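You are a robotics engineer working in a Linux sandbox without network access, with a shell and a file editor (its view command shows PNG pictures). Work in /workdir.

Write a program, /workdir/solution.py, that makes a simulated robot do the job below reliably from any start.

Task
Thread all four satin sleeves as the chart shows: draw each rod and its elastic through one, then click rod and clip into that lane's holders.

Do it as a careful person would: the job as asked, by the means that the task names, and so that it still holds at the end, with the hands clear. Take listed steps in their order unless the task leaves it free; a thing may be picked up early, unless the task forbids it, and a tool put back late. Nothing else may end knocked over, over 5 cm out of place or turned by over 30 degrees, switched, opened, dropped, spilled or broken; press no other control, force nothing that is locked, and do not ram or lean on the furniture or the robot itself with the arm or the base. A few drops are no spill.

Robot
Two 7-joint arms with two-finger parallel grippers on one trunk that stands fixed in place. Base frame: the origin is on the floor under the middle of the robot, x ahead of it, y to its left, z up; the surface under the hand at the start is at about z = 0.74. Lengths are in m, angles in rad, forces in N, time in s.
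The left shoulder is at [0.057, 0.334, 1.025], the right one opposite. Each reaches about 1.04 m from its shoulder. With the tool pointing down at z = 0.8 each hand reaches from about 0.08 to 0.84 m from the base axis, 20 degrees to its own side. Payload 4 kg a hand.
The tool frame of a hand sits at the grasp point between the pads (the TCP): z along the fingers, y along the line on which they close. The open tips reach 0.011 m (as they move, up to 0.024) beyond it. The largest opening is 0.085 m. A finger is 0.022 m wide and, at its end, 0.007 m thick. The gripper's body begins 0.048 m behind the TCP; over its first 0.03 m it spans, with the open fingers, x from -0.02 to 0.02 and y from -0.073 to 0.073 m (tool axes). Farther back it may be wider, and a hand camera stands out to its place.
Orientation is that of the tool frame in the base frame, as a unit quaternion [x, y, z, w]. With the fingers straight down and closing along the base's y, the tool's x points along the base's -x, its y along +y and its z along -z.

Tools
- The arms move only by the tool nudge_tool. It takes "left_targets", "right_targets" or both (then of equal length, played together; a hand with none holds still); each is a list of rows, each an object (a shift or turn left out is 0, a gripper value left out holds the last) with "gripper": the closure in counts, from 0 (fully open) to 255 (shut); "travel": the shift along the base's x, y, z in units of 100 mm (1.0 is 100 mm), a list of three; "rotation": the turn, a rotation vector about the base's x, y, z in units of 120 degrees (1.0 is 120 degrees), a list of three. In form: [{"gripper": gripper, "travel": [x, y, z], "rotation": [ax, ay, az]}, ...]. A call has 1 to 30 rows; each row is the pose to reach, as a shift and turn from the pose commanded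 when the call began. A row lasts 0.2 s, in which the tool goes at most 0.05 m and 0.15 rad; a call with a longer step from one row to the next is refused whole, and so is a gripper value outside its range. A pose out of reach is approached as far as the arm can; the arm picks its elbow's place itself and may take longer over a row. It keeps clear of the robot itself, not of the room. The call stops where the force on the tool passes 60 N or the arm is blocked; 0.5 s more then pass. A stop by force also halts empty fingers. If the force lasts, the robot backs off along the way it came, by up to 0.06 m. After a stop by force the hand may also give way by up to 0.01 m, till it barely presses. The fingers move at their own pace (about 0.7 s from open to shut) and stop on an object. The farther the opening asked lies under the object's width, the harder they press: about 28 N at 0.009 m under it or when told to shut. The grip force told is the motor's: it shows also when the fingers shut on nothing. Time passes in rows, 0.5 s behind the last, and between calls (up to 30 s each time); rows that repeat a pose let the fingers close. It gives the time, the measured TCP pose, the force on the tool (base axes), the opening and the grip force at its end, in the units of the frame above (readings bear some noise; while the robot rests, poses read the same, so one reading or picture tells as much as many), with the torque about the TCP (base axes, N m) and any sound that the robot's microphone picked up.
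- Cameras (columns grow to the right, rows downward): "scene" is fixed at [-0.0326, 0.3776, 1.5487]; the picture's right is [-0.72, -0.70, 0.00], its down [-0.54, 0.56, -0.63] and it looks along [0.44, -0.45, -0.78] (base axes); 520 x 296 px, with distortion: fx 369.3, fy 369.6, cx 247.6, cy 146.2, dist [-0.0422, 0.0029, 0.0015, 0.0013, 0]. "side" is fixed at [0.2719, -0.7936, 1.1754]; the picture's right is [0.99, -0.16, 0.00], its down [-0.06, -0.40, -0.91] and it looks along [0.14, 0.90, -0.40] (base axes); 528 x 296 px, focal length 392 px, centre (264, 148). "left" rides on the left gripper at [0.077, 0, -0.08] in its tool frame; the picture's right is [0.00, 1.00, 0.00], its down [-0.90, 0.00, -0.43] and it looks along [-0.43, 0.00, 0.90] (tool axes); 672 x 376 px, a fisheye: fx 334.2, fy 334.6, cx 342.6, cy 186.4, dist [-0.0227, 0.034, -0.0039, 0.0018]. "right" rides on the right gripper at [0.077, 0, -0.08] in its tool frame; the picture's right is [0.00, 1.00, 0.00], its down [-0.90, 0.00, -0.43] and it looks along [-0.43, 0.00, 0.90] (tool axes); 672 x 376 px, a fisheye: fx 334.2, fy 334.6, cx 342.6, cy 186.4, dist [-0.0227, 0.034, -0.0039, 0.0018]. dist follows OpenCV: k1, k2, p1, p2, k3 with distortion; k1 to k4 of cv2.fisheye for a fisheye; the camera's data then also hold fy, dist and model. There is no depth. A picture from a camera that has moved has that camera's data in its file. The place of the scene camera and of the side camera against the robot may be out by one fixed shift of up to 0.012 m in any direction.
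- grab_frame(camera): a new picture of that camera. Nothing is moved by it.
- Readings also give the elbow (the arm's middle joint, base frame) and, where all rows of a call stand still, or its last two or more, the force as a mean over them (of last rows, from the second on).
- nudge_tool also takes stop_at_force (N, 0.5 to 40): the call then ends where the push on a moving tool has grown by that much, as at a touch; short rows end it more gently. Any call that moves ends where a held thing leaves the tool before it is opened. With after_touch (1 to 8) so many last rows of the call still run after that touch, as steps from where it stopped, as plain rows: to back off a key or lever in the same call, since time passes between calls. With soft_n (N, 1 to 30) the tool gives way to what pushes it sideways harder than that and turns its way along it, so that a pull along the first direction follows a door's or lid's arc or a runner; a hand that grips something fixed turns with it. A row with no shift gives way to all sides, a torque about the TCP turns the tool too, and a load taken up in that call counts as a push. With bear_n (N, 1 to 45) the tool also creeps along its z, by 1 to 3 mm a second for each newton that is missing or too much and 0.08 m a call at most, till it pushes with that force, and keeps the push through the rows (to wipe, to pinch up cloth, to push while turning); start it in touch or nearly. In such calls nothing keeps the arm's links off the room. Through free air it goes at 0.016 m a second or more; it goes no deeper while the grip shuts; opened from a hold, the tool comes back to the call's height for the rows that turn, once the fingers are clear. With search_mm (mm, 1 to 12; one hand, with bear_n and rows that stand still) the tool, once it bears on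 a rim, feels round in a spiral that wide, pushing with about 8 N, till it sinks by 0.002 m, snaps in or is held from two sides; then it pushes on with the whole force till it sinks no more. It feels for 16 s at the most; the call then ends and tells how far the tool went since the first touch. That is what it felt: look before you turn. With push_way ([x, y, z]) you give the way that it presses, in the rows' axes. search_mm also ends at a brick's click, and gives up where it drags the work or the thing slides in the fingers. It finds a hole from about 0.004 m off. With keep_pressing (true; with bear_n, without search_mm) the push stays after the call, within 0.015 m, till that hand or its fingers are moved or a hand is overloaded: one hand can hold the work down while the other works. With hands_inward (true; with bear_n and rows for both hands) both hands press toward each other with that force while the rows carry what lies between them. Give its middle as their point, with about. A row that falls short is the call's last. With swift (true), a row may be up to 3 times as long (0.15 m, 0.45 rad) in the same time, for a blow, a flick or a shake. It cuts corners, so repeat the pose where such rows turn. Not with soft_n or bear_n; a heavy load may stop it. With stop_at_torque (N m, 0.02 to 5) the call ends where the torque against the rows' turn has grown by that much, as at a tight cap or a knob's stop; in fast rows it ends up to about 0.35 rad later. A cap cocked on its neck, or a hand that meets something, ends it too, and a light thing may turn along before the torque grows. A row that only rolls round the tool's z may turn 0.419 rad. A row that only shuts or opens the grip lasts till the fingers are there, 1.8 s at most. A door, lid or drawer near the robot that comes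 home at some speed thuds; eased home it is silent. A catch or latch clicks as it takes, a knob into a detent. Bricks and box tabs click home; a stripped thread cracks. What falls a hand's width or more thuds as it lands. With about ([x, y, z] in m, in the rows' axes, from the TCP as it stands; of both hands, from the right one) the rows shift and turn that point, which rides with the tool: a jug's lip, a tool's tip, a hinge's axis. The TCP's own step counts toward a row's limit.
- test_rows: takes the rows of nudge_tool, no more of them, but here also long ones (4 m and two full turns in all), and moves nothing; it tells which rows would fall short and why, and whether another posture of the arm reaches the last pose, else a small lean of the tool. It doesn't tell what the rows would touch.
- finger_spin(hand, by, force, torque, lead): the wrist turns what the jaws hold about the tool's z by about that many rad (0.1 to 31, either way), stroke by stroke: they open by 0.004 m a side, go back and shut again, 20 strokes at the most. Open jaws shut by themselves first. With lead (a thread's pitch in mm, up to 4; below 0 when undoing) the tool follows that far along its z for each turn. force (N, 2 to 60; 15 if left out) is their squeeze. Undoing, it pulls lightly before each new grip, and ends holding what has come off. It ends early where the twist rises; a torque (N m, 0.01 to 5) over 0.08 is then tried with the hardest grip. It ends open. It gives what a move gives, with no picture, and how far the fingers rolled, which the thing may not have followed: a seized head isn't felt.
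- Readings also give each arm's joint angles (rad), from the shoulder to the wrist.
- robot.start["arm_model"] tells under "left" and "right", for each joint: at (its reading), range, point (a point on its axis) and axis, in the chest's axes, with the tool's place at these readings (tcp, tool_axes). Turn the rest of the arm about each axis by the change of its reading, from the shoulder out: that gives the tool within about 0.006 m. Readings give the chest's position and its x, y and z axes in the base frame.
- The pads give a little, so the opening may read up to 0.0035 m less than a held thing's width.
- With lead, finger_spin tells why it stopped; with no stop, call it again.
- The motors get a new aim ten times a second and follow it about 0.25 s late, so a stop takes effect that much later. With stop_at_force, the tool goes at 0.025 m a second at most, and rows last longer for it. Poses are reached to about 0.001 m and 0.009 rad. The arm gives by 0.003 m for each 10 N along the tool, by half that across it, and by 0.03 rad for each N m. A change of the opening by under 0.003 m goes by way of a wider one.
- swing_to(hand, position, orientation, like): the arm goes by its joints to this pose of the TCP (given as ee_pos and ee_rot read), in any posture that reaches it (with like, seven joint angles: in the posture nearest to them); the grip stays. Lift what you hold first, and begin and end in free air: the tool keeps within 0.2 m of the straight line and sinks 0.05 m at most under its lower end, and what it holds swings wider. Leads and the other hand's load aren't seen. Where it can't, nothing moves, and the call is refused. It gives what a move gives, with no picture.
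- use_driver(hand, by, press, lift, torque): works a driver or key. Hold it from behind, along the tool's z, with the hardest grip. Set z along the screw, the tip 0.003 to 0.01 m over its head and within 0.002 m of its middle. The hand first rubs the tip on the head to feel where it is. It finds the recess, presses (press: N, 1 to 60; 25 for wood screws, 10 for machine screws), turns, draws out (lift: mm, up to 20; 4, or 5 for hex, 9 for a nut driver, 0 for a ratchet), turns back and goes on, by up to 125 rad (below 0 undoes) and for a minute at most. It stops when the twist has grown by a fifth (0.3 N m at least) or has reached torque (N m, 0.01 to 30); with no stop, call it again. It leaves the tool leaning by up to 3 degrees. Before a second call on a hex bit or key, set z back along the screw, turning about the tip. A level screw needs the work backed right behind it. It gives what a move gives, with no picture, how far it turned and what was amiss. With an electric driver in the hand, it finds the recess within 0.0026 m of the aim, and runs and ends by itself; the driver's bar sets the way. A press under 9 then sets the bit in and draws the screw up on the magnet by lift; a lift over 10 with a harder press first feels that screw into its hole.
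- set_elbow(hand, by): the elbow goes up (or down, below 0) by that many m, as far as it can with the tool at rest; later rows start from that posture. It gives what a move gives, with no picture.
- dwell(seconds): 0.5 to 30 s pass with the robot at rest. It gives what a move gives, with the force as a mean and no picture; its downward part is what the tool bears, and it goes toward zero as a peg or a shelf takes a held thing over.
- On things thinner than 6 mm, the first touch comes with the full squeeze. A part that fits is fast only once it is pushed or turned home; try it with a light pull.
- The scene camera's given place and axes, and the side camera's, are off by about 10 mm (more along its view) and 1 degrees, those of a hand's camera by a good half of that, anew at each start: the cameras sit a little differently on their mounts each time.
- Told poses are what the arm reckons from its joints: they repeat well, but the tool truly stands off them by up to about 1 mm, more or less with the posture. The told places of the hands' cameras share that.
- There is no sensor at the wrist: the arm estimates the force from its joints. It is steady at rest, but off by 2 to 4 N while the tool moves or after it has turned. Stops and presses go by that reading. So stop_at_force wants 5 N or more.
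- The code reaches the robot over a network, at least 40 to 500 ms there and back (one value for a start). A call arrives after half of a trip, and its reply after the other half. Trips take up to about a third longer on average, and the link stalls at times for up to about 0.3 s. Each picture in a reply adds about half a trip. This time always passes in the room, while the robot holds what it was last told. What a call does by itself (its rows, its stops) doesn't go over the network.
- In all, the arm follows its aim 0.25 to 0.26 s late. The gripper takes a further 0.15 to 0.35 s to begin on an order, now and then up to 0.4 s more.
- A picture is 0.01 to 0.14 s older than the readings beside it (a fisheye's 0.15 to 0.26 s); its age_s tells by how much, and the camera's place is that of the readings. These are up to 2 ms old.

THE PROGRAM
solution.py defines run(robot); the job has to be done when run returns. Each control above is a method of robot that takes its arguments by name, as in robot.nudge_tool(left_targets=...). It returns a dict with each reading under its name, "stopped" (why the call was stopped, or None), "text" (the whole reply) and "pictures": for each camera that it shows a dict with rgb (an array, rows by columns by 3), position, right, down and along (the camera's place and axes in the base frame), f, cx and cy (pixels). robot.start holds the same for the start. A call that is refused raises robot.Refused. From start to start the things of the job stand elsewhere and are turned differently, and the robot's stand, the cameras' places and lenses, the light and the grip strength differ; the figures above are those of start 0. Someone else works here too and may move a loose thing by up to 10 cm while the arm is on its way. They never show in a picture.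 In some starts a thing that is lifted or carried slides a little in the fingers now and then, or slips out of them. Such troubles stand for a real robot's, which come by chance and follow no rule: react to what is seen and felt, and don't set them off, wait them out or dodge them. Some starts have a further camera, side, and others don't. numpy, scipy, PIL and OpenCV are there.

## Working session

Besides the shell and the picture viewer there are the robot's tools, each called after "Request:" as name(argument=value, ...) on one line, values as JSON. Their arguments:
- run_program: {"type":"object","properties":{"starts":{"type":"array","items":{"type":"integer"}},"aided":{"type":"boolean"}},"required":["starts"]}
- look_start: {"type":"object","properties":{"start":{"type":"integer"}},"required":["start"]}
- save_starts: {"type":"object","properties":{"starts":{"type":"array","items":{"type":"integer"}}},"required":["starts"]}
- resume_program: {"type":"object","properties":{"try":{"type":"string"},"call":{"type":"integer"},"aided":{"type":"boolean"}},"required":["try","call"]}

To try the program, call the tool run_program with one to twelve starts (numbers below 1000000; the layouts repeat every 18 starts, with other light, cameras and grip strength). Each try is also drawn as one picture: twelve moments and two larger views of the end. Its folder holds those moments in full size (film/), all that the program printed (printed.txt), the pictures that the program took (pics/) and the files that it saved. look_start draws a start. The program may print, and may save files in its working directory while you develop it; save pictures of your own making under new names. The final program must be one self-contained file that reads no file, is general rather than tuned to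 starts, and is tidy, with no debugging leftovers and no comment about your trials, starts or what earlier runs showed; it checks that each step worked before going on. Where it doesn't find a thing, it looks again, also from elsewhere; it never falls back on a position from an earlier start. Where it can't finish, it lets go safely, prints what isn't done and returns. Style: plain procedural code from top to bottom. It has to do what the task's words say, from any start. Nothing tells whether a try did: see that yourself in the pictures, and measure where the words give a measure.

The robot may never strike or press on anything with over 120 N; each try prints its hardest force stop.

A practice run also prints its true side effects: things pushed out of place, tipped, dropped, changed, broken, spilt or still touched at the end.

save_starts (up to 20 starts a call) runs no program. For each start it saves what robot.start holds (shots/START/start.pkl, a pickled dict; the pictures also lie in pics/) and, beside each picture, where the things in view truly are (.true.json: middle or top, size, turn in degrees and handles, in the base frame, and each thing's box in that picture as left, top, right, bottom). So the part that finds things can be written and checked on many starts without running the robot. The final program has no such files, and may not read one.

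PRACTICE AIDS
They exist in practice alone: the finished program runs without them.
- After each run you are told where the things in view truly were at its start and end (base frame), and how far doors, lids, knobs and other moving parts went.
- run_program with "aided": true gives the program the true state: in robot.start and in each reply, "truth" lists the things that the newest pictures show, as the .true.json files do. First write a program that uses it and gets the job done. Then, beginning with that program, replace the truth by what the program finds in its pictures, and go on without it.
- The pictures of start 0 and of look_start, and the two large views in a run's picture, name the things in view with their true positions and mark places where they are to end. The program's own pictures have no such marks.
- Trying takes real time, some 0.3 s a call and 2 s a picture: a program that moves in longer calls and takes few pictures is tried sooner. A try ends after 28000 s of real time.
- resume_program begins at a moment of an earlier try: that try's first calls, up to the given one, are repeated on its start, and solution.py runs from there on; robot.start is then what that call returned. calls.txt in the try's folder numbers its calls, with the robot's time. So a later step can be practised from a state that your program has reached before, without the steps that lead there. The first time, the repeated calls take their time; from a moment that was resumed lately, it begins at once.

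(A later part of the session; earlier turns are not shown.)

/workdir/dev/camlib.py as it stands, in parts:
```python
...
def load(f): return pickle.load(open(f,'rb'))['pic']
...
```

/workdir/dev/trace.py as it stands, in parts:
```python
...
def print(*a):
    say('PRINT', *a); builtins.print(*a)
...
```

Request:
run_program(starts=[0,1,3,4,5,6,7,9,10,11,12,15], aided=true)

```text
start 0: the program ran to its end; ended at 66 s after 45 calls; force stops 0; side effects: none; picture: runs/010_start0/film.png
truly, at the start (base frame, m): elastic cord middle [0.305, 0.106, 0.755]; stop clip middle [0.298, 0.175, 0.771], turned -90.0 degrees; jig rod middle [0.292, -0.011, 0.766], turned -90.0 degrees; elastic cord middle [0.361, 0.16, 0.753]; stop clip middle [0.412, 0.257, 0.759], turned -169.0 degrees; jig rod middle [0.368, -0.011, 0.766], turned -90.0 degrees; elastic cord middle [0.361, 0.141, 0.757]; stop clip middle [0.295, 0.238, 0.765], turned -129.0 degrees; jig rod middle [0.444, -0.009, 0.767], turned -90.0 degrees; elastic cord middle [0.581, 0.102, 0.754]; stop clip middle [0.605, 0.121, 0.766], turned -1.0 degrees; jig rod middle [0.52, -0.011, 0.766], turned -90.0 degrees; threading jig middle [0.419, -0.146, 0.773], turned -90.0 degrees; threading chart middle [0.647, -0.13, 0.886], turned -90.0 degrees
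truly, at the end (base frame, m): elastic cord middle [0.305, 0.106, 0.755]; stop clip middle [0.298, 0.175, 0.771], turned -90.0 degrees; jig rod middle [0.292, -0.011, 0.766], turned -90.0 degrees; elastic cord middle [0.361, 0.16, 0.753]; stop clip middle [0.412, 0.257, 0.759], turned -169.0 degrees; jig rod middle [0.368, -0.011, 0.766], turned -90.0 degrees; elastic cord middle [0.361, 0.141, 0.757]; stop clip middle [0.295, 0.238, 0.765], turned -129.0 degrees; jig rod middle [0.444, -0.009, 0.767], turned -90.0 degrees; elastic cord middle [0.581, 0.102, 0.754]; stop clip middle [0.605, 0.121, 0.766], turned -1.0 degrees; jig rod middle [0.52, -0.011, 0.766], turned -90.0 degrees; threading jig middle [0.419, -0.146, 0.773], turned -90.0 degrees; threading chart middle [0.647, -0.13, 0.886], turned -90.0 degrees

start 1: the program ran to its end; ended at 69 s after 44 calls; force stops 0; side effects: none; picture: runs/010_start1/film.png
truly, at the start (base frame, m): elastic cord middle [0.406, 0.179, 0.755]; stop clip middle [0.399, 0.248, 0.771], turned -90.0 degrees; jig rod middle [0.392, 0.063, 0.766], turned -90.0 degrees; elastic cord middle [0.474, 0.198, 0.755]; stop clip middle [0.467, 0.311, 0.765], turned -117.0 degrees; jig rod middle [0.468, 0.062, 0.766], turned -90.0 degrees; elastic cord middle [0.611, 0.172, 0.755]; stop clip middle [0.724, 0.178, 0.759], turned 166.0 degrees; jig rod middle [0.544, 0.062, 0.766], turned -90.0 degrees; elastic cord middle [0.596, 0.205, 0.755]; stop clip middle [0.613, 0.318, 0.763], turned -130.0 degrees; jig rod middle [0.62, 0.061, 0.766], turned -90.0 degrees; threading jig middle [0.518, -0.073, 0.773], turned -90.0 degrees; threading chart middle [0.747, -0.08, 0.886], turned -90.0 degrees
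truly, at the end (base frame, m): elastic cord middle [0.406, 0.179, 0.755]; stop clip middle [0.399, 0.248, 0.771], turned -90.0 degrees; jig rod middle [0.392, 0.063, 0.766], turned -90.0 degrees; elastic cord middle [0.474, 0.198, 0.755]; stop clip middle [0.467, 0.311, 0.765], turned -117.0 degrees; jig rod middle [0.468, 0.062, 0.766], turned -90.0 degrees; elastic cord middle [0.611, 0.172, 0.755]; stop clip middle [0.724, 0.178, 0.759], turned 166.0 degrees; jig rod middle [0.544, 0.062, 0.766], turned -90.0 degrees; elastic cord middle [0.596, 0.205, 0.755]; stop clip middle [0.613, 0.318, 0.763], turned -130.0 degrees; jig rod middle [0.62, 0.061, 0.766], turned -90.0 degrees; threading jig middle [0.518, -0.073, 0.773], turned -90.0 degrees; threading chart middle [0.747, -0.08, 0.886], turned -90.0 degrees

start 3: the program ran to its end; ended at 67 s after 45 calls; force stops 0; side effects: none; picture: runs/010_start3/film.png
truly, at the start (base frame, m): elastic cord middle [0.321, 0.145, 0.755]; stop clip middle [0.342, 0.259, 0.765], turned -83.0 degrees; jig rod middle [0.302, 0.005, 0.766], turned -90.0 degrees; elastic cord middle [0.391, 0.122, 0.755]; stop clip middle [0.384, 0.191, 0.771], turned -90.0 degrees; jig rod middle [0.378, 0.005, 0.766], turned -90.0 degrees; elastic cord middle [0.42, 0.178, 0.758]; stop clip middle [0.411, 0.253, 0.765], turned -179.0 degrees; jig rod middle [0.454, 0.005, 0.766], turned -90.0 degrees; elastic cord middle [0.523, 0.136, 0.755]; stop clip middle [0.498, 0.215, 0.772], turned -135.0 degrees; jig rod middle [0.53, 0.005, 0.766], turned -90.0 degrees; threading chart middle [0.647, -0.13, 0.886], turned -90.0 degrees; threading jig middle [0.43, -0.13, 0.773], turned -90.0 degrees
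truly, at the end (base frame, m): elastic cord middle [0.321, 0.145, 0.755]; stop clip middle [0.342, 0.259, 0.765], turned -83.0 degrees; jig rod middle [0.302, 0.005, 0.766], turned -90.0 degrees; elastic cord middle [0.391, 0.122, 0.755]; stop clip middle [0.384, 0.191, 0.771], turned -90.0 degrees; jig rod middle [0.378, 0.005, 0.766], turned -90.0 degrees; elastic cord middle [0.42, 0.178, 0.758]; stop clip middle [0.411, 0.253, 0.765], turned -179.0 degrees; jig rod middle [0.454, 0.005, 0.766], turned -90.0 degrees; elastic cord middle [0.523, 0.136, 0.755]; stop clip middle [0.498, 0.215, 0.772], turned -135.0 degrees; jig rod middle [0.53, 0.005, 0.766], turned -90.0 degrees; threading jig middle [0.43, -0.13, 0.773], turned -90.0 degrees; threading chart middle [0.647, -0.13, 0.886], turned -90.0 degrees

start 4: the program ran to its end; ended at 56 s after 45 calls; force stops 0; side effects: none; picture: runs/010_start4/film.png
truly, at the start (base frame, m): elastic cord middle [0.279, 0.116, 0.754]; stop clip middle [0.309, 0.146, 0.771], turned 100.0 degrees; jig rod middle [0.293, -0.056, 0.766], turned -90.0 degrees; elastic cord middle [0.404, 0.102, 0.755]; stop clip middle [0.441, 0.2, 0.759], turned -95.0 degrees; jig rod middle [0.369, -0.057, 0.766], turned -90.0 degrees; elastic cord middle [0.411, 0.131, 0.757]; stop clip middle [0.38, 0.196, 0.765], turned 94.0 degrees; jig rod middle [0.445, -0.057, 0.766], turned -90.0 degrees; elastic cord middle [0.553, 0.081, 0.755]; stop clip middle [0.563, 0.171, 0.771], turned -41.0 degrees; jig rod middle [0.521, -0.058, 0.766], turned -90.0 degrees; threading jig middle [0.419, -0.192, 0.773], turned -90.0 degrees; threading chart middle [0.651, -0.177, 0.886], turned -90.0 degrees
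truly, at the end (base frame, m): elastic cord middle [0.279, 0.116, 0.754]; stop clip middle [0.309, 0.146, 0.771], turned 100.0 degrees; jig rod middle [0.293, -0.056, 0.766], turned -90.0 degrees; elastic cord middle [0.404, 0.102, 0.755]; stop clip middle [0.441, 0.2, 0.759], turned -95.0 degrees; jig rod middle [0.369, -0.057, 0.766], turned -90.0 degrees; elastic cord middle [0.411, 0.131, 0.757]; stop clip middle [0.38, 0.196, 0.765], turned 94.0 degrees; jig rod middle [0.445, -0.057, 0.766], turned -90.0 degrees; elastic cord middle [0.553, 0.081, 0.755]; stop clip middle [0.563, 0.171, 0.771], turned -41.0 degrees; jig rod middle [0.521, -0.058, 0.766], turned -90.0 degrees; threading jig middle [0.419, -0.192, 0.773], turned -90.0 degrees; threading chart middle [0.651, -0.177, 0.886], turned -90.0 degrees

start 5: the program ran to its end; ended at 62 s after 45 calls; force stops 0; side effects: none; picture: runs/010_start5/film.png
truly, at the start (base frame, m): elastic cord middle [0.391, 0.083, 0.753]; stop clip middle [0.37, 0.176, 0.765], turned -151.0 degrees; jig rod middle [0.32, -0.037, 0.756], turned -142.0 degrees; elastic cord middle [0.378, 0.03, 0.755]; stop clip middle [0.376, 0.128, 0.771], turned -101.0 degrees; jig rod middle [0.367, -0.091, 0.767], turned -90.0 degrees; elastic cord middle [0.39, 0.075, 0.756]; stop clip middle [0.29, 0.144, 0.769], turned 29.0 degrees; jig rod middle [0.444, -0.091, 0.766], turned -90.0 degrees; elastic cord middle [0.553, 0.08, 0.753]; stop clip middle [0.605, 0.123, 0.766], turned 92.0 degrees; jig rod middle [0.52, -0.091, 0.766], turned -90.0 degrees; threading chart middle [0.647, -0.23, 0.886], turned -90.0 degrees; threading jig middle [0.419, -0.226, 0.773], turned -90.0 degrees
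truly, at the end (base frame, m): elastic cord middle [0.391, 0.083, 0.753]; stop clip middle [0.37, 0.176, 0.765], turned -151.0 degrees; jig rod middle [0.32, -0.037, 0.756], turned -142.0 degrees; elastic cord middle [0.378, 0.03, 0.755]; stop clip middle [0.376, 0.128, 0.771], turned -101.0 degrees; jig rod middle [0.367, -0.091, 0.767], turned -90.0 degrees; elastic cord middle [0.39, 0.075, 0.756]; stop clip middle [0.29, 0.144, 0.769], turned 29.0 degrees; jig rod middle [0.444, -0.091, 0.766], turned -90.0 degrees; elastic cord middle [0.553, 0.08, 0.753]; stop clip middle [0.605, 0.123, 0.766], turned 92.0 degrees; jig rod middle [0.52, -0.091, 0.766], turned -90.0 degrees; threading jig middle [0.419, -0.226, 0.773], turned -90.0 degrees; threading chart middle [0.647, -0.23, 0.886], turned -90.0 degrees

start 6: the program ran to its end; ended at 55 s after 45 calls; force stops 0; side effects: none; picture: runs/010_start6/film.png
truly, at the start (base frame, m): elastic cord middle [0.375, 0.153, 0.755]; stop clip middle [0.362, 0.201, 0.771], turned -9.0 degrees; jig rod middle [0.347, -0.001, 0.766], turned -90.0 degrees; elastic cord middle [0.436, 0.115, 0.755]; stop clip middle [0.429, 0.184, 0.771], turned -90.0 degrees; jig rod middle [0.423, -0.001, 0.766], turned -90.0 degrees; elastic cord middle [0.5, 0.15, 0.755]; stop clip middle [0.5, 0.232, 0.771], turned -78.0 degrees; jig rod middle [0.499, -0.001, 0.766], turned -90.0 degrees; elastic cord middle [0.598, 0.136, 0.755]; stop clip middle [0.666, 0.224, 0.765], turned -156.0 degrees; jig rod middle [0.575, -0.001, 0.766], turned -90.0 degrees; threading chart middle [0.697, -0.13, 0.886], turned -90.0 degrees; threading jig middle [0.474, -0.136, 0.773], turned -90.0 degrees
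truly, at the end (base frame, m): elastic cord middle [0.375, 0.153, 0.755]; stop clip middle [0.362, 0.201, 0.771], turned -9.0 degrees; jig rod middle [0.347, -0.001, 0.766], turned -90.0 degrees; elastic cord middle [0.436, 0.115, 0.755]; stop clip middle [0.429, 0.184, 0.771], turned -90.0 degrees; jig rod middle [0.423, -0.001, 0.766], turned -90.0 degrees; elastic cord middle [0.5, 0.15, 0.755]; stop clip middle [0.5, 0.232, 0.771], turned -78.0 degrees; jig rod middle [0.499, -0.001, 0.766], turned -90.0 degrees; elastic cord middle [0.598, 0.136, 0.755]; stop clip middle [0.666, 0.224, 0.765], turned -156.0 degrees; jig rod middle [0.575, -0.001, 0.766], turned -90.0 degrees; threading jig middle [0.474, -0.136, 0.773], turned -90.0 degrees; threading chart middle [0.697, -0.13, 0.886], turned -90.0 degrees

start 7: the program ran to its end; ended at 77 s after 45 calls; force stops 0; side effects: none; picture: runs/010_start7/film.png
truly, at the start (base frame, m): elastic cord middle [0.252, 0.124, 0.754]; stop clip middle [0.241, 0.245, 0.759], turned -101.0 degrees; jig rod middle [0.247, -0.024, 0.766], turned -91.0 degrees; elastic cord middle [0.359, 0.132, 0.753]; stop clip middle [0.404, 0.207, 0.77], turned 101.0 degrees; jig rod middle [0.323, -0.025, 0.766], turned -91.0 degrees; elastic cord middle [0.458, 0.076, 0.755]; stop clip middle [0.572, 0.099, 0.764], turned -150.0 degrees; jig rod middle [0.399, -0.026, 0.766], turned -91.0 degrees; elastic cord middle [0.521, 0.144, 0.752]; stop clip middle [0.51, 0.205, 0.77], turned 38.0 degrees; jig rod middle [0.475, -0.027, 0.766], turned -91.0 degrees; threading chart middle [0.597, -0.18, 0.886], turned -90.0 degrees; threading jig middle [0.373, -0.161, 0.773], turned -91.0 degrees
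truly, at the end (base frame, m): elastic cord middle [0.252, 0.124, 0.754]; stop clip middle [0.241, 0.245, 0.759], turned -101.0 degrees; jig rod middle [0.247, -0.024, 0.766], turned -91.0 degrees; elastic cord middle [0.359, 0.132, 0.753]; stop clip middle [0.404, 0.207, 0.77], turned 101.0 degrees; jig rod middle [0.323, -0.025, 0.766], turned -91.0 degrees; elastic cord middle [0.458, 0.076, 0.755]; stop clip middle [0.572, 0.099, 0.764], turned -150.0 degrees; jig rod middle [0.399, -0.026, 0.766], turned -91.0 degrees; elastic cord middle [0.521, 0.144, 0.752]; stop clip middle [0.51, 0.205, 0.77], turned 38.0 degrees; jig rod middle [0.475, -0.027, 0.766], turned -91.0 degrees; threading jig middle [0.373, -0.161, 0.773], turned -91.0 degrees; threading chart middle [0.597, -0.18, 0.886], turned -90.0 degrees

start 9: the program ran to its end; ended at 57 s after 45 calls; force stops 0; side effects: none; picture: runs/010_start9/film.png
truly, at the start (base frame, m): elastic cord middle [0.265, 0.122, 0.755]; stop clip middle [0.258, 0.19, 0.771], turned -90.0 degrees; jig rod middle [0.252, 0.005, 0.766], turned -90.0 degrees; elastic cord middle [0.328, 0.157, 0.754]; stop clip middle [0.316, 0.279, 0.759], turned -93.0 degrees; jig rod middle [0.328, 0.005, 0.766], turned -90.0 degrees; elastic cord middle [0.438, 0.133, 0.755]; stop clip middle [0.512, 0.21, 0.771], turned -118.0 degrees; jig rod middle [0.404, 0.005, 0.766], turned -90.0 degrees; elastic cord middle [0.452, 0.167, 0.754]; stop clip middle [0.431, 0.267, 0.759], turned -158.0 degrees; jig rod middle [0.48, 0.005, 0.766], turned -90.0 degrees; threading chart middle [0.597, -0.13, 0.886], turned -90.0 degrees; threading jig middle [0.379, -0.13, 0.773], turned -90.0 degrees
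truly, at the end (base frame, m): elastic cord middle [0.265, 0.122, 0.755]; stop clip middle [0.258, 0.19, 0.771], turned -90.0 degrees; jig rod middle [0.252, 0.005, 0.766], turned -90.0 degrees; elastic cord middle [0.328, 0.157, 0.754]; stop clip middle [0.316, 0.279, 0.759], turned -93.0 degrees; jig rod middle [0.328, 0.005, 0.766], turned -90.0 degrees; elastic cord middle [0.438, 0.133, 0.755]; stop clip middle [0.512, 0.21, 0.771], turned -118.0 degrees; jig rod middle [0.404, 0.005, 0.766], turned -90.0 degrees; elastic cord middle [0.452, 0.167, 0.754]; stop clip middle [0.431, 0.267, 0.759], turned -158.0 degrees; jig rod middle [0.48, 0.005, 0.766], turned -90.0 degrees; threading jig middle [0.379, -0.13, 0.773], turned -90.0 degrees; threading chart middle [0.597, -0.13, 0.886], turned -90.0 degrees

start 10: the program ran to its end; ended at 39 s after 45 calls; force stops 14, the hardest at 86 N; side effects: none; picture: runs/010_start10/film.png
truly, at the start (base frame, m): elastic cord middle [0.506, 0.086, 0.755]; stop clip middle [0.629, 0.089, 0.759], turned 116.0 degrees; jig rod middle [0.313, 0.052, 0.754], turned -177.0 degrees; elastic cord middle [0.382, 0.09, 0.755]; stop clip middle [0.405, 0.174, 0.771], turned -173.0 degrees; jig rod middle [0.378, -0.045, 0.766], turned -90.0 degrees; elastic cord middle [0.538, 0.109, 0.753]; stop clip middle [0.605, 0.175, 0.768], turned 12.0 degrees; jig rod middle [0.454, -0.045, 0.766], turned -90.0 degrees; elastic cord middle [0.421, 0.118, 0.755]; stop clip middle [0.338, 0.216, 0.748], turned -84.0 degrees; jig rod middle [0.56, -0.007, 0.754], turned -56.0 degrees; threading jig middle [0.429, -0.18, 0.773], turned -90.0 degrees; threading chart middle [0.647, -0.18, 0.886], turned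 -90.0 degrees
truly, at the end (base frame, m): elastic cord middle [0.518, 0.132, 0.755]; stop clip middle [0.636, 0.089, 0.759], turned 111.0 degrees; jig rod middle [0.344, 0.156, 0.756], turned 154.0 degrees; elastic cord middle [0.402, 0.126, 0.756]; stop clip middle [0.417, 0.183, 0.771], turned -172.0 degrees; jig rod middle [0.388, -0.027, 0.766], turned -91.0 degrees; elastic cord middle [0.549, 0.115, 0.754]; stop clip middle [0.617, 0.177, 0.768], turned 10.0 degrees; jig rod middle [0.464, -0.039, 0.767], turned -91.0 degrees; elastic cord middle [0.443, 0.14, 0.755]; stop clip middle [0.347, 0.224, 0.748], turned -81.0 degrees; jig rod middle [0.566, 0.001, 0.754], turned -58.0 degrees; threading jig middle [0.437, -0.173, 0.773], turned -91.0 degrees; threading chart middle [0.651, -0.18, 0.886], turned -91.0 degrees

start 11: the program ran to its end; ended at 67 s after 44 calls; force stops 0; side effects: none; picture: runs/010_start11/film.png
truly, at the start (base frame, m): elastic cord middle [0.413, 0.184, 0.755]; stop clip middle [0.497, 0.264, 0.759], turned 141.0 degrees; jig rod middle [0.352, 0.005, 0.766], turned -90.0 degrees; elastic cord middle [0.406, 0.157, 0.754]; stop clip middle [0.366, 0.266, 0.759], turned -114.0 degrees; jig rod middle [0.428, 0.005, 0.766], turned -90.0 degrees; elastic cord middle [0.575, 0.171, 0.755]; stop clip middle [0.661, 0.211, 0.767], turned 97.0 degrees; jig rod middle [0.504, 0.005, 0.766], turned -90.0 degrees; elastic cord middle [0.547, 0.146, 0.755]; stop clip middle [0.575, 0.196, 0.771], turned -179.0 degrees; jig rod middle [0.58, 0.005, 0.766], turned -90.0 degrees; threading jig middle [0.479, -0.13, 0.773], turned -90.0 degrees; threading chart middle [0.697, -0.13, 0.886], turned -90.0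 degrees
truly, at the end (base frame, m): elastic cord middle [0.413, 0.184, 0.755]; stop clip middle [0.497, 0.264, 0.759], turned 141.0 degrees; jig rod middle [0.352, 0.005, 0.766], turned -90.0 degrees; elastic cord middle [0.406, 0.157, 0.754]; stop clip middle [0.366, 0.266, 0.759], turned -114.0 degrees; jig rod middle [0.428, 0.005, 0.766], turned -90.0 degrees; elastic cord middle [0.575, 0.171, 0.755]; stop clip middle [0.661, 0.211, 0.767], turned 97.0 degrees; jig rod middle [0.504, 0.005, 0.766], turned -90.0 degrees; elastic cord middle [0.547, 0.146, 0.755]; stop clip middle [0.575, 0.196, 0.771], turned -179.0 degrees; jig rod middle [0.58, 0.005, 0.766], turned -90.0 degrees; threading jig middle [0.479, -0.13, 0.773], turned -90.0 degrees; threading chart middle [0.697, -0.13, 0.886], turned -90.0 degrees

start 12: the program ran to its end; ended at 61 s after 45 calls; force stops 0; side effects: none; picture: runs/010_start12/film.png
truly, at the start (base frame, m): elastic cord middle [0.51, 0.095, 0.758]; stop clip middle [0.532, 0.221, 0.762], turned -50.0 degrees; jig rod middle [0.464, 0.091, 0.755], turned 92.0 degrees; elastic cord middle [0.519, 0.124, 0.754]; stop clip middle [0.489, 0.209, 0.759], turned 4.0 degrees; jig rod middle [0.475, -0.041, 0.766], turned -90.0 degrees; elastic cord middle [0.493, 0.113, 0.756]; stop clip middle [0.391, 0.167, 0.771], turned -34.0 degrees; jig rod middle [0.551, -0.042, 0.766], turned -90.0 degrees; elastic cord middle [0.66, 0.077, 0.753]; stop clip middle [0.725, 0.086, 0.761], turned 102.0 degrees; jig rod middle [0.627, -0.042, 0.766], turned -90.0 degrees; threading jig middle [0.525, -0.177, 0.773], turned -90.0 degrees; threading chart middle [0.747, -0.18, 0.886], turned -90.0 degrees
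truly, at the end (base frame, m): elastic cord middle [0.51, 0.095, 0.758]; stop clip middle [0.532, 0.221, 0.762], turned -50.0 degrees; jig rod middle [0.464, 0.091, 0.755], turned 92.0 degrees; elastic cord middle [0.519, 0.124, 0.754]; stop clip middle [0.489, 0.209, 0.759], turned 4.0 degrees; jig rod middle [0.475, -0.041, 0.766], turned -90.0 degrees; elastic cord middle [0.493, 0.113, 0.756]; stop clip middle [0.391, 0.167, 0.771], turned -34.0 degrees; jig rod middle [0.551, -0.042, 0.766], turned -90.0 degrees; elastic cord middle [0.66, 0.077, 0.753]; stop clip middle [0.725, 0.086, 0.761], turned 102.0 degrees; jig rod middle [0.627, -0.042, 0.766], turned -90.0 degrees; threading jig middle [0.525, -0.177, 0.773], turned -90.0 degrees; threading chart middle [0.747, -0.18, 0.886], turned -90.0 degrees

start 15: the program ran to its end; ended at 60 s after 45 calls; force stops 0; side effects: none; picture: runs/010_start15/film.png
truly, at the start (base frame, m): elastic cord middle [0.312, 0.088, 0.755]; stop clip middle [0.305, 0.157, 0.771], turned -90.0 degrees; jig rod middle [0.299, -0.028, 0.766], turned -90.0 degrees; elastic cord middle [0.465, 0.073, 0.762]; stop clip middle [0.488, 0.123, 0.773], turned 113.0 degrees; jig rod middle [0.408, 0.071, 0.755], turned 112.0 degrees; elastic cord middle [0.426, 0.147, 0.753]; stop clip middle [0.411, 0.219, 0.759], turned 165.0 degrees; jig rod middle [0.451, -0.028, 0.766], turned -90.0 degrees; elastic cord middle [0.489, 0.128, 0.756]; stop clip middle [0.491, 0.24, 0.759], turned -98.0 degrees; jig rod middle [0.527, -0.028, 0.766], turned -90.0 degrees; threading jig middle [0.426, -0.163, 0.773], turned -90.0 degrees; threading chart middle [0.647, -0.18, 0.886], turned -90.0 degrees
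truly, at the end (base frame, m): elastic cord middle [0.312, 0.088, 0.755]; stop clip middle [0.305, 0.157, 0.771], turned -90.0 degrees; jig rod middle [0.299, -0.028, 0.766], turned -90.0 degrees; elastic cord middle [0.465, 0.073, 0.762]; stop clip middle [0.488, 0.123, 0.773], turned 113.0 degrees; jig rod middle [0.408, 0.071, 0.755], turned 112.0 degrees; elastic cord middle [0.426, 0.147, 0.753]; stop clip middle [0.411, 0.219, 0.759], turned 165.0 degrees; jig rod middle [0.451, -0.028, 0.766], turned -90.0 degrees; elastic cord middle [0.489, 0.128, 0.756]; stop clip middle [0.491, 0.24, 0.759], turned -98.0 degrees; jig rod middle [0.527, -0.028, 0.766], turned -90.0 degrees; threading jig middle [0.426, -0.163, 0.773], turned -90.0 degrees; threading chart middle [0.647, -0.18, 0.886], turned -90.0 degrees
```

```bash
cd /workdir; grep -h -E "second|blocked|reach" runs/010*/log.txt | cut -c1-100
```

```text
second [ 4.19024809e-01 -1.45117121e-01  7.52086282e-01  2.23329131e-04] 0.9375684556407448 {'left':
second [ 0.51718332 -0.07338638  0.88204755 -0.00312637] 0.8696441539578794 {'left': array([-0.00203
second [ 0.42854121 -0.17890659  0.52506586  0.00370239] 0.8938284518828452 {'left': array([ 0.00523
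second [ 0.47962634 -0.12980425  0.75211834 -0.0020647 ] 0.9076118535735038 {'left': array([-0.00347
second [ 0.52432422 -0.17659521  0.7523802  -0.00254293] 0.8909143518518519 {'left': array([ 2.58502
second [ 0.4253344  -0.16357137  0.75194639 -0.00231371] 0.9024797993870158 {'left': array([ 0.00495
   . 24.8 l [0.0003, 0.1599, 0.1657] [90.0, -0.0, -0.0] F [1.8, 5.5, -0.3] w 0.0851 q7 0.01 out of r
second [ 0.42919787 -0.12897968  0.75219527 -0.00140439] 0.9374106887682195 {'left': array([-0.00106
   . 38.5 l [-0.0905, 0.3515, 0.151] [89.0, 0.0, -0.0] F [1.2, 7.0, 1.1] w 0.0851 q7 -0.005 stopped 
   . 40.2 l [-0.0761, 0.3648, 0.1513] [89.0, 1.0, -0.0] F [1.8, 3.9, 0.4] w 0.0851 q7 0.058 stopped 
   . 42.7 l [-0.0805, 0.3563, 0.142] [87.0, 1.0, -1.0] F [1.6, 5.2, -0.1] w 0.0851 q7 0.035 stopped 
   . 45.8 l [-0.099, 0.3716, 0.1233] [115.0, 0.0, -0.0] F [1.2, 6.1, 0.3] w 0.0851 q7 -0.342 stopped
   . 54.9 l [-0.0281, 0.3804, 0.1169] [101.0, 1.0, -1.0] F [2.0, 5.7, 0.3] w 0.0851 q7 0.072 stopped
second [ 0.41931303 -0.1918524   0.75213148 -0.01096536] 0.8837946943483276 {'left': array([ 0.00639
second [ 0.41894608 -0.22646864  0.88048764 -0.00478671] 0.8800827015851137 {'left': array([ 0.00409
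   . 20.4 l [0.0001, 0.172, 0.1701] [90.0, -0.0, 0.0] F [0.8, -1.9, 1.1] w 0.0851 q7 0.141 out of re
second [ 4.73680937e-01 -1.36015154e-01  7.44235404e-01  7.15531720e-04] 0.9153203342618385 {'left':
   . 31.2 l [-0.0898, 0.3572, 0.1507] [89.0, 0.0, -0.0] F [2.2, -2.3, -1.8] w 0.0851 q7 0.084 stoppe
   . 33.3 l [-0.0576, 0.3636, 0.1556] [87.0, 1.0, -1.0] F [3.5, -2.4, 0.6] w 0.0851 q7 0.199 stopped
second [ 0.37331813 -0.16006433  0.75231825 -0.01336319] 0.9097400742644959 {'left': array([-0.00309
   . 53.2 l [-0.1556, 0.4141, 0.1112] [136.0, 0.0, 0.0] F [-0.5, -0.6, 2.2] w 0.0852 q7 -0.578 out o
   . 56.6 l [-0.0685, 0.4007, 0.1151] [114.0, 1.0, -1.0] F [-1.4, -0.9, 2.5] w 0.0852 q7 -0.183 stop
second [ 0.37919035 -0.13092679  0.75232153  0.0050807 ] 0.8903691368304191 {'left': array([-0.00548
```

```bash
cd /workdir; grep -E " l \[" runs/010_start3/log.txt | cut -c1-250 | head -14; python - <<'E'
import pickle
for s in range(18):
    d=pickle.load(open(f'shots/{s}/start.pkl','rb'))
    print(s,d['left_joint angles'],d['left_elbow'],d['right_joint angles'],d['right_elbow'])
E
```

```text
   . 2.3 l [0.3296, 0.2202, 1.0802] [0.0, 0.0, 0.0] F [-0.3, 0.0, -0.7] w 0.0851 q7 1.957  
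   . 7.2 l [-0.0308, 0.2996, 0.2203] [30.0, 0.0, 0.0] F [0.4, 2.0, -0.1] w 0.0851 q7 1.504  
   . 13.9 l [-0.0502, 0.2997, 0.2202] [180.0, 0.0, 0.0] F [1.8, 6.9, 0.6] w 0.0851 q7 -0.705  
   . 18.5 l [0.0002, 0.3, 0.2203] [90.0, 0.0, 0.0] F [1.6, 4.2, -0.6] w 0.0851 q7 0.552  
   . 24.8 l [0.0003, 0.1599, 0.1657] [90.0, -0.0, -0.0] F [1.8, 5.5, -0.3] w 0.0851 q7 0.01 out of reach ['left hand out of reach, approached as far as the arm can: row 4 (row 4: joint 1 at its end (1 is at the shoulder); short by 0.005 m and 0.0 rad
   . 28.4 l [-0.0907, 0.2005, 0.1493] [90.0, 0.0, 0.0] F [2.5, 4.1, -0.8] w 0.0851 q7 -0.204  
   . 30.9 l [0.06, 0.2007, 0.1493] [90.0, 0.0, 0.0] F [1.1, 6.5, -0.4] w 0.0851 q7 0.197  
   . 33.2 l [0.0596, 0.3006, 0.1495] [90.0, 0.0, 0.0] F [0.3, 3.8, -0.1] w 0.0851 q7 0.281  
   . 35.7 l [-0.0902, 0.301, 0.1498] [90.0, 0.0, 0.0] F [2.1, 5.1, 0.3] w 0.0851 q7 -0.098  
   . 38.5 l [-0.0905, 0.3515, 0.151] [89.0, 0.0, -0.0] F [1.2, 7.0, 1.1] w 0.0851 q7 -0.005 stopped in row 4 (left hand): the arm was blocked (upper arm on something outside); the commanded pose is now the measured one ['the left upper arm leant on s
   . 40.2 l [-0.0761, 0.3648, 0.1513] [89.0, 1.0, -0.0] F [1.8, 3.9, 0.4] w 0.0851 q7 0.058 stopped in row 2 (left hand): the arm was blocked (upper arm on something outside); the commanded pose is now the measured one ['the left upper arm leant on s
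   . 42.7 l [-0.0805, 0.3563, 0.142] [87.0, 1.0, -1.0] F [1.6, 5.2, -0.1] w 0.0851 q7 0.035 stopped in row 2 (left hand): the arm was blocked (upper arm on something outside); the commanded pose is now the measured one ['the left upper arm leant on s
   . 45.8 l [-0.099, 0.3716, 0.1233] [115.0, 0.0, -0.0] F [1.2, 6.1, 0.3] w 0.0851 q7 -0.342 stopped in row 6 (left hand): the arm was blocked; the commanded pose is now the measured one ['the left upper arm leant on something, up to 57 N', 'hardest 
   . 48.3 l [-0.0455, 0.3403, 0.1098] [90.0, 0.0, 0.0] F [1.3, 5.6, 0.3] w 0.0851 q7 0.079  ['hardest press of base, trunk or arm so far: 65 N', 'stops so far: 4']
0 [-0.677, 0.288, -0.929, 1.585, 0.236, 1.384, 2.866] [0.1438, 0.4081, 1.4301] [0.393, 0.421, -0.295, 1.349, 0.12, 1.388, 2.456] [0.219, -0.2701, 1.4102]
1 [0.237, 0.375, 0.571, 1.424, -0.201, 1.401, -2.806] [0.215, 0.2992, 1.4149] [0.229, 0.37, -0.459, 1.306, 0.162, 1.503, 2.471] [0.2072, -0.302, 1.4179]
2 [0.0, 0.335, -0.66, 1.429, 0.204, 1.445, 2.484] [0.1939, 0.3369, 1.4229] [-0.328, 0.562, -0.976, 1.48, 0.469, 1.349, 2.464] [0.2658, -0.4091, 1.3841]
3 [2.417, -0.845, 1.457, 1.634, 0.84, 1.613, 2.173] [0.3, 0.5281, 1.3091] [-0.091, 0.56, -0.74, 1.384, 0.377, 1.34, 2.485] [0.2781, -0.357, 1.3841]
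4 [-0.204, 0.471, -0.707, 1.492, 0.311, 1.293, 2.606] [0.242, 0.375, 1.4019] [-0.253, 0.29, -0.853, 1.527, 0.222, 1.424, 2.534] [0.1702, -0.3659, 1.429]
5 [0.037, 0.552, -0.562, 1.374, 0.295, 1.3, 2.531] [0.2781, 0.3289, 1.3851] [-0.433, 0.583, -1.141, 1.454, 0.532, 1.44, 2.428] [0.262, -0.4329, 1.3788]
6 [2.45, -0.745, 1.459, 1.45, 0.754, 1.735, 2.264] [0.283, 0.501, 1.3379] [-0.021, 0.541, -0.66, 1.316, 0.326, 1.391, 2.517] [0.2729, -0.3411, 1.3879]
7 [-0.175, 0.489, -0.668, 1.536, 0.314, 1.225, 2.599] [0.2498, 0.371, 1.3981] [-0.155, 0.536, -0.805, 1.361, 0.384, 1.403, 2.501] [0.268, -0.3699, 1.3891]
8 [-0.251, 0.419, -0.691, 1.51, 0.272, 1.309, 2.676] [0.221, 0.3781, 1.411] [-0.079, 0.543, -0.717, 1.354, 0.354, 1.372, 2.506] [0.273, -0.3539, 1.3871]
9 [-0.059, 0.136, -0.422, 1.58, 0.056, 1.438, 2.777] [0.1139, 0.339, 1.442] [0.262, 0.611, -0.417, 1.148, 0.237, 1.426, 2.496] [0.2921, -0.274, 1.371]
10 [-0.079, 0.407, -0.515, 1.4, 0.199, 1.386, 2.705] [0.2229, 0.349, 1.4122] [-0.182, 0.302, -0.78, 1.552, 0.215, 1.377, 2.524] [0.1781, -0.359, 1.4281]
11 [0.618, 0.503, 1.155, 1.517, -0.464, 1.422, -2.581] [0.235, 0.2172, 1.3909] [0.068, 0.374, -0.609, 1.492, 0.216, 1.344, 2.45] [0.2101, -0.326, 1.4179]
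12 [-0.202, 0.459, -0.745, 1.379, 0.309, 1.421, 2.604] [0.238, 0.374, 1.4041] [-0.077, 0.339, -0.745, 1.456, 0.229, 1.435, 2.471] [0.1949, -0.3469, 1.4229]
13 [0.412, 0.304, 0.885, 1.508, -0.236, 1.44, -2.662] [0.183, 0.2849, 1.425] [0.215, 0.618, -0.494, 1.166, 0.281, 1.424, 2.471] [0.2967, -0.2839, 1.3701]
14 [0.667, 0.466, 1.134, 1.375, -0.421, 1.559, -2.71] [0.2178, 0.217, 1.398] [0.066, 0.59, -0.607, 1.307, 0.332, 1.346, 2.475] [0.2908, -0.321, 1.3769]
15 [0.019, 0.197, -0.422, 1.557, 0.082, 1.405, 2.695] [0.14, 0.3341, 1.4381] [-0.051, 0.321, -0.703, 1.412, 0.206, 1.484, 2.496] [0.1891, -0.343, 1.4251]
16 [-0.161, 0.494, -0.712, 1.436, 0.326, 1.332, 2.571] [0.2519, 0.368, 1.3971] [-0.112, 0.539, -0.738, 1.384, 0.361, 1.354, 2.51] [0.2709, -0.3608, 1.3882]
17 [0.007, 0.482, 0.644, 1.443, -0.293, 1.314, -2.484] [0.2579, 0.335, 1.396] [0.367, 0.471, -0.363, 1.431, 0.169, 1.269, 2.4] [0.2389, -0.2682, 1.4009]
```

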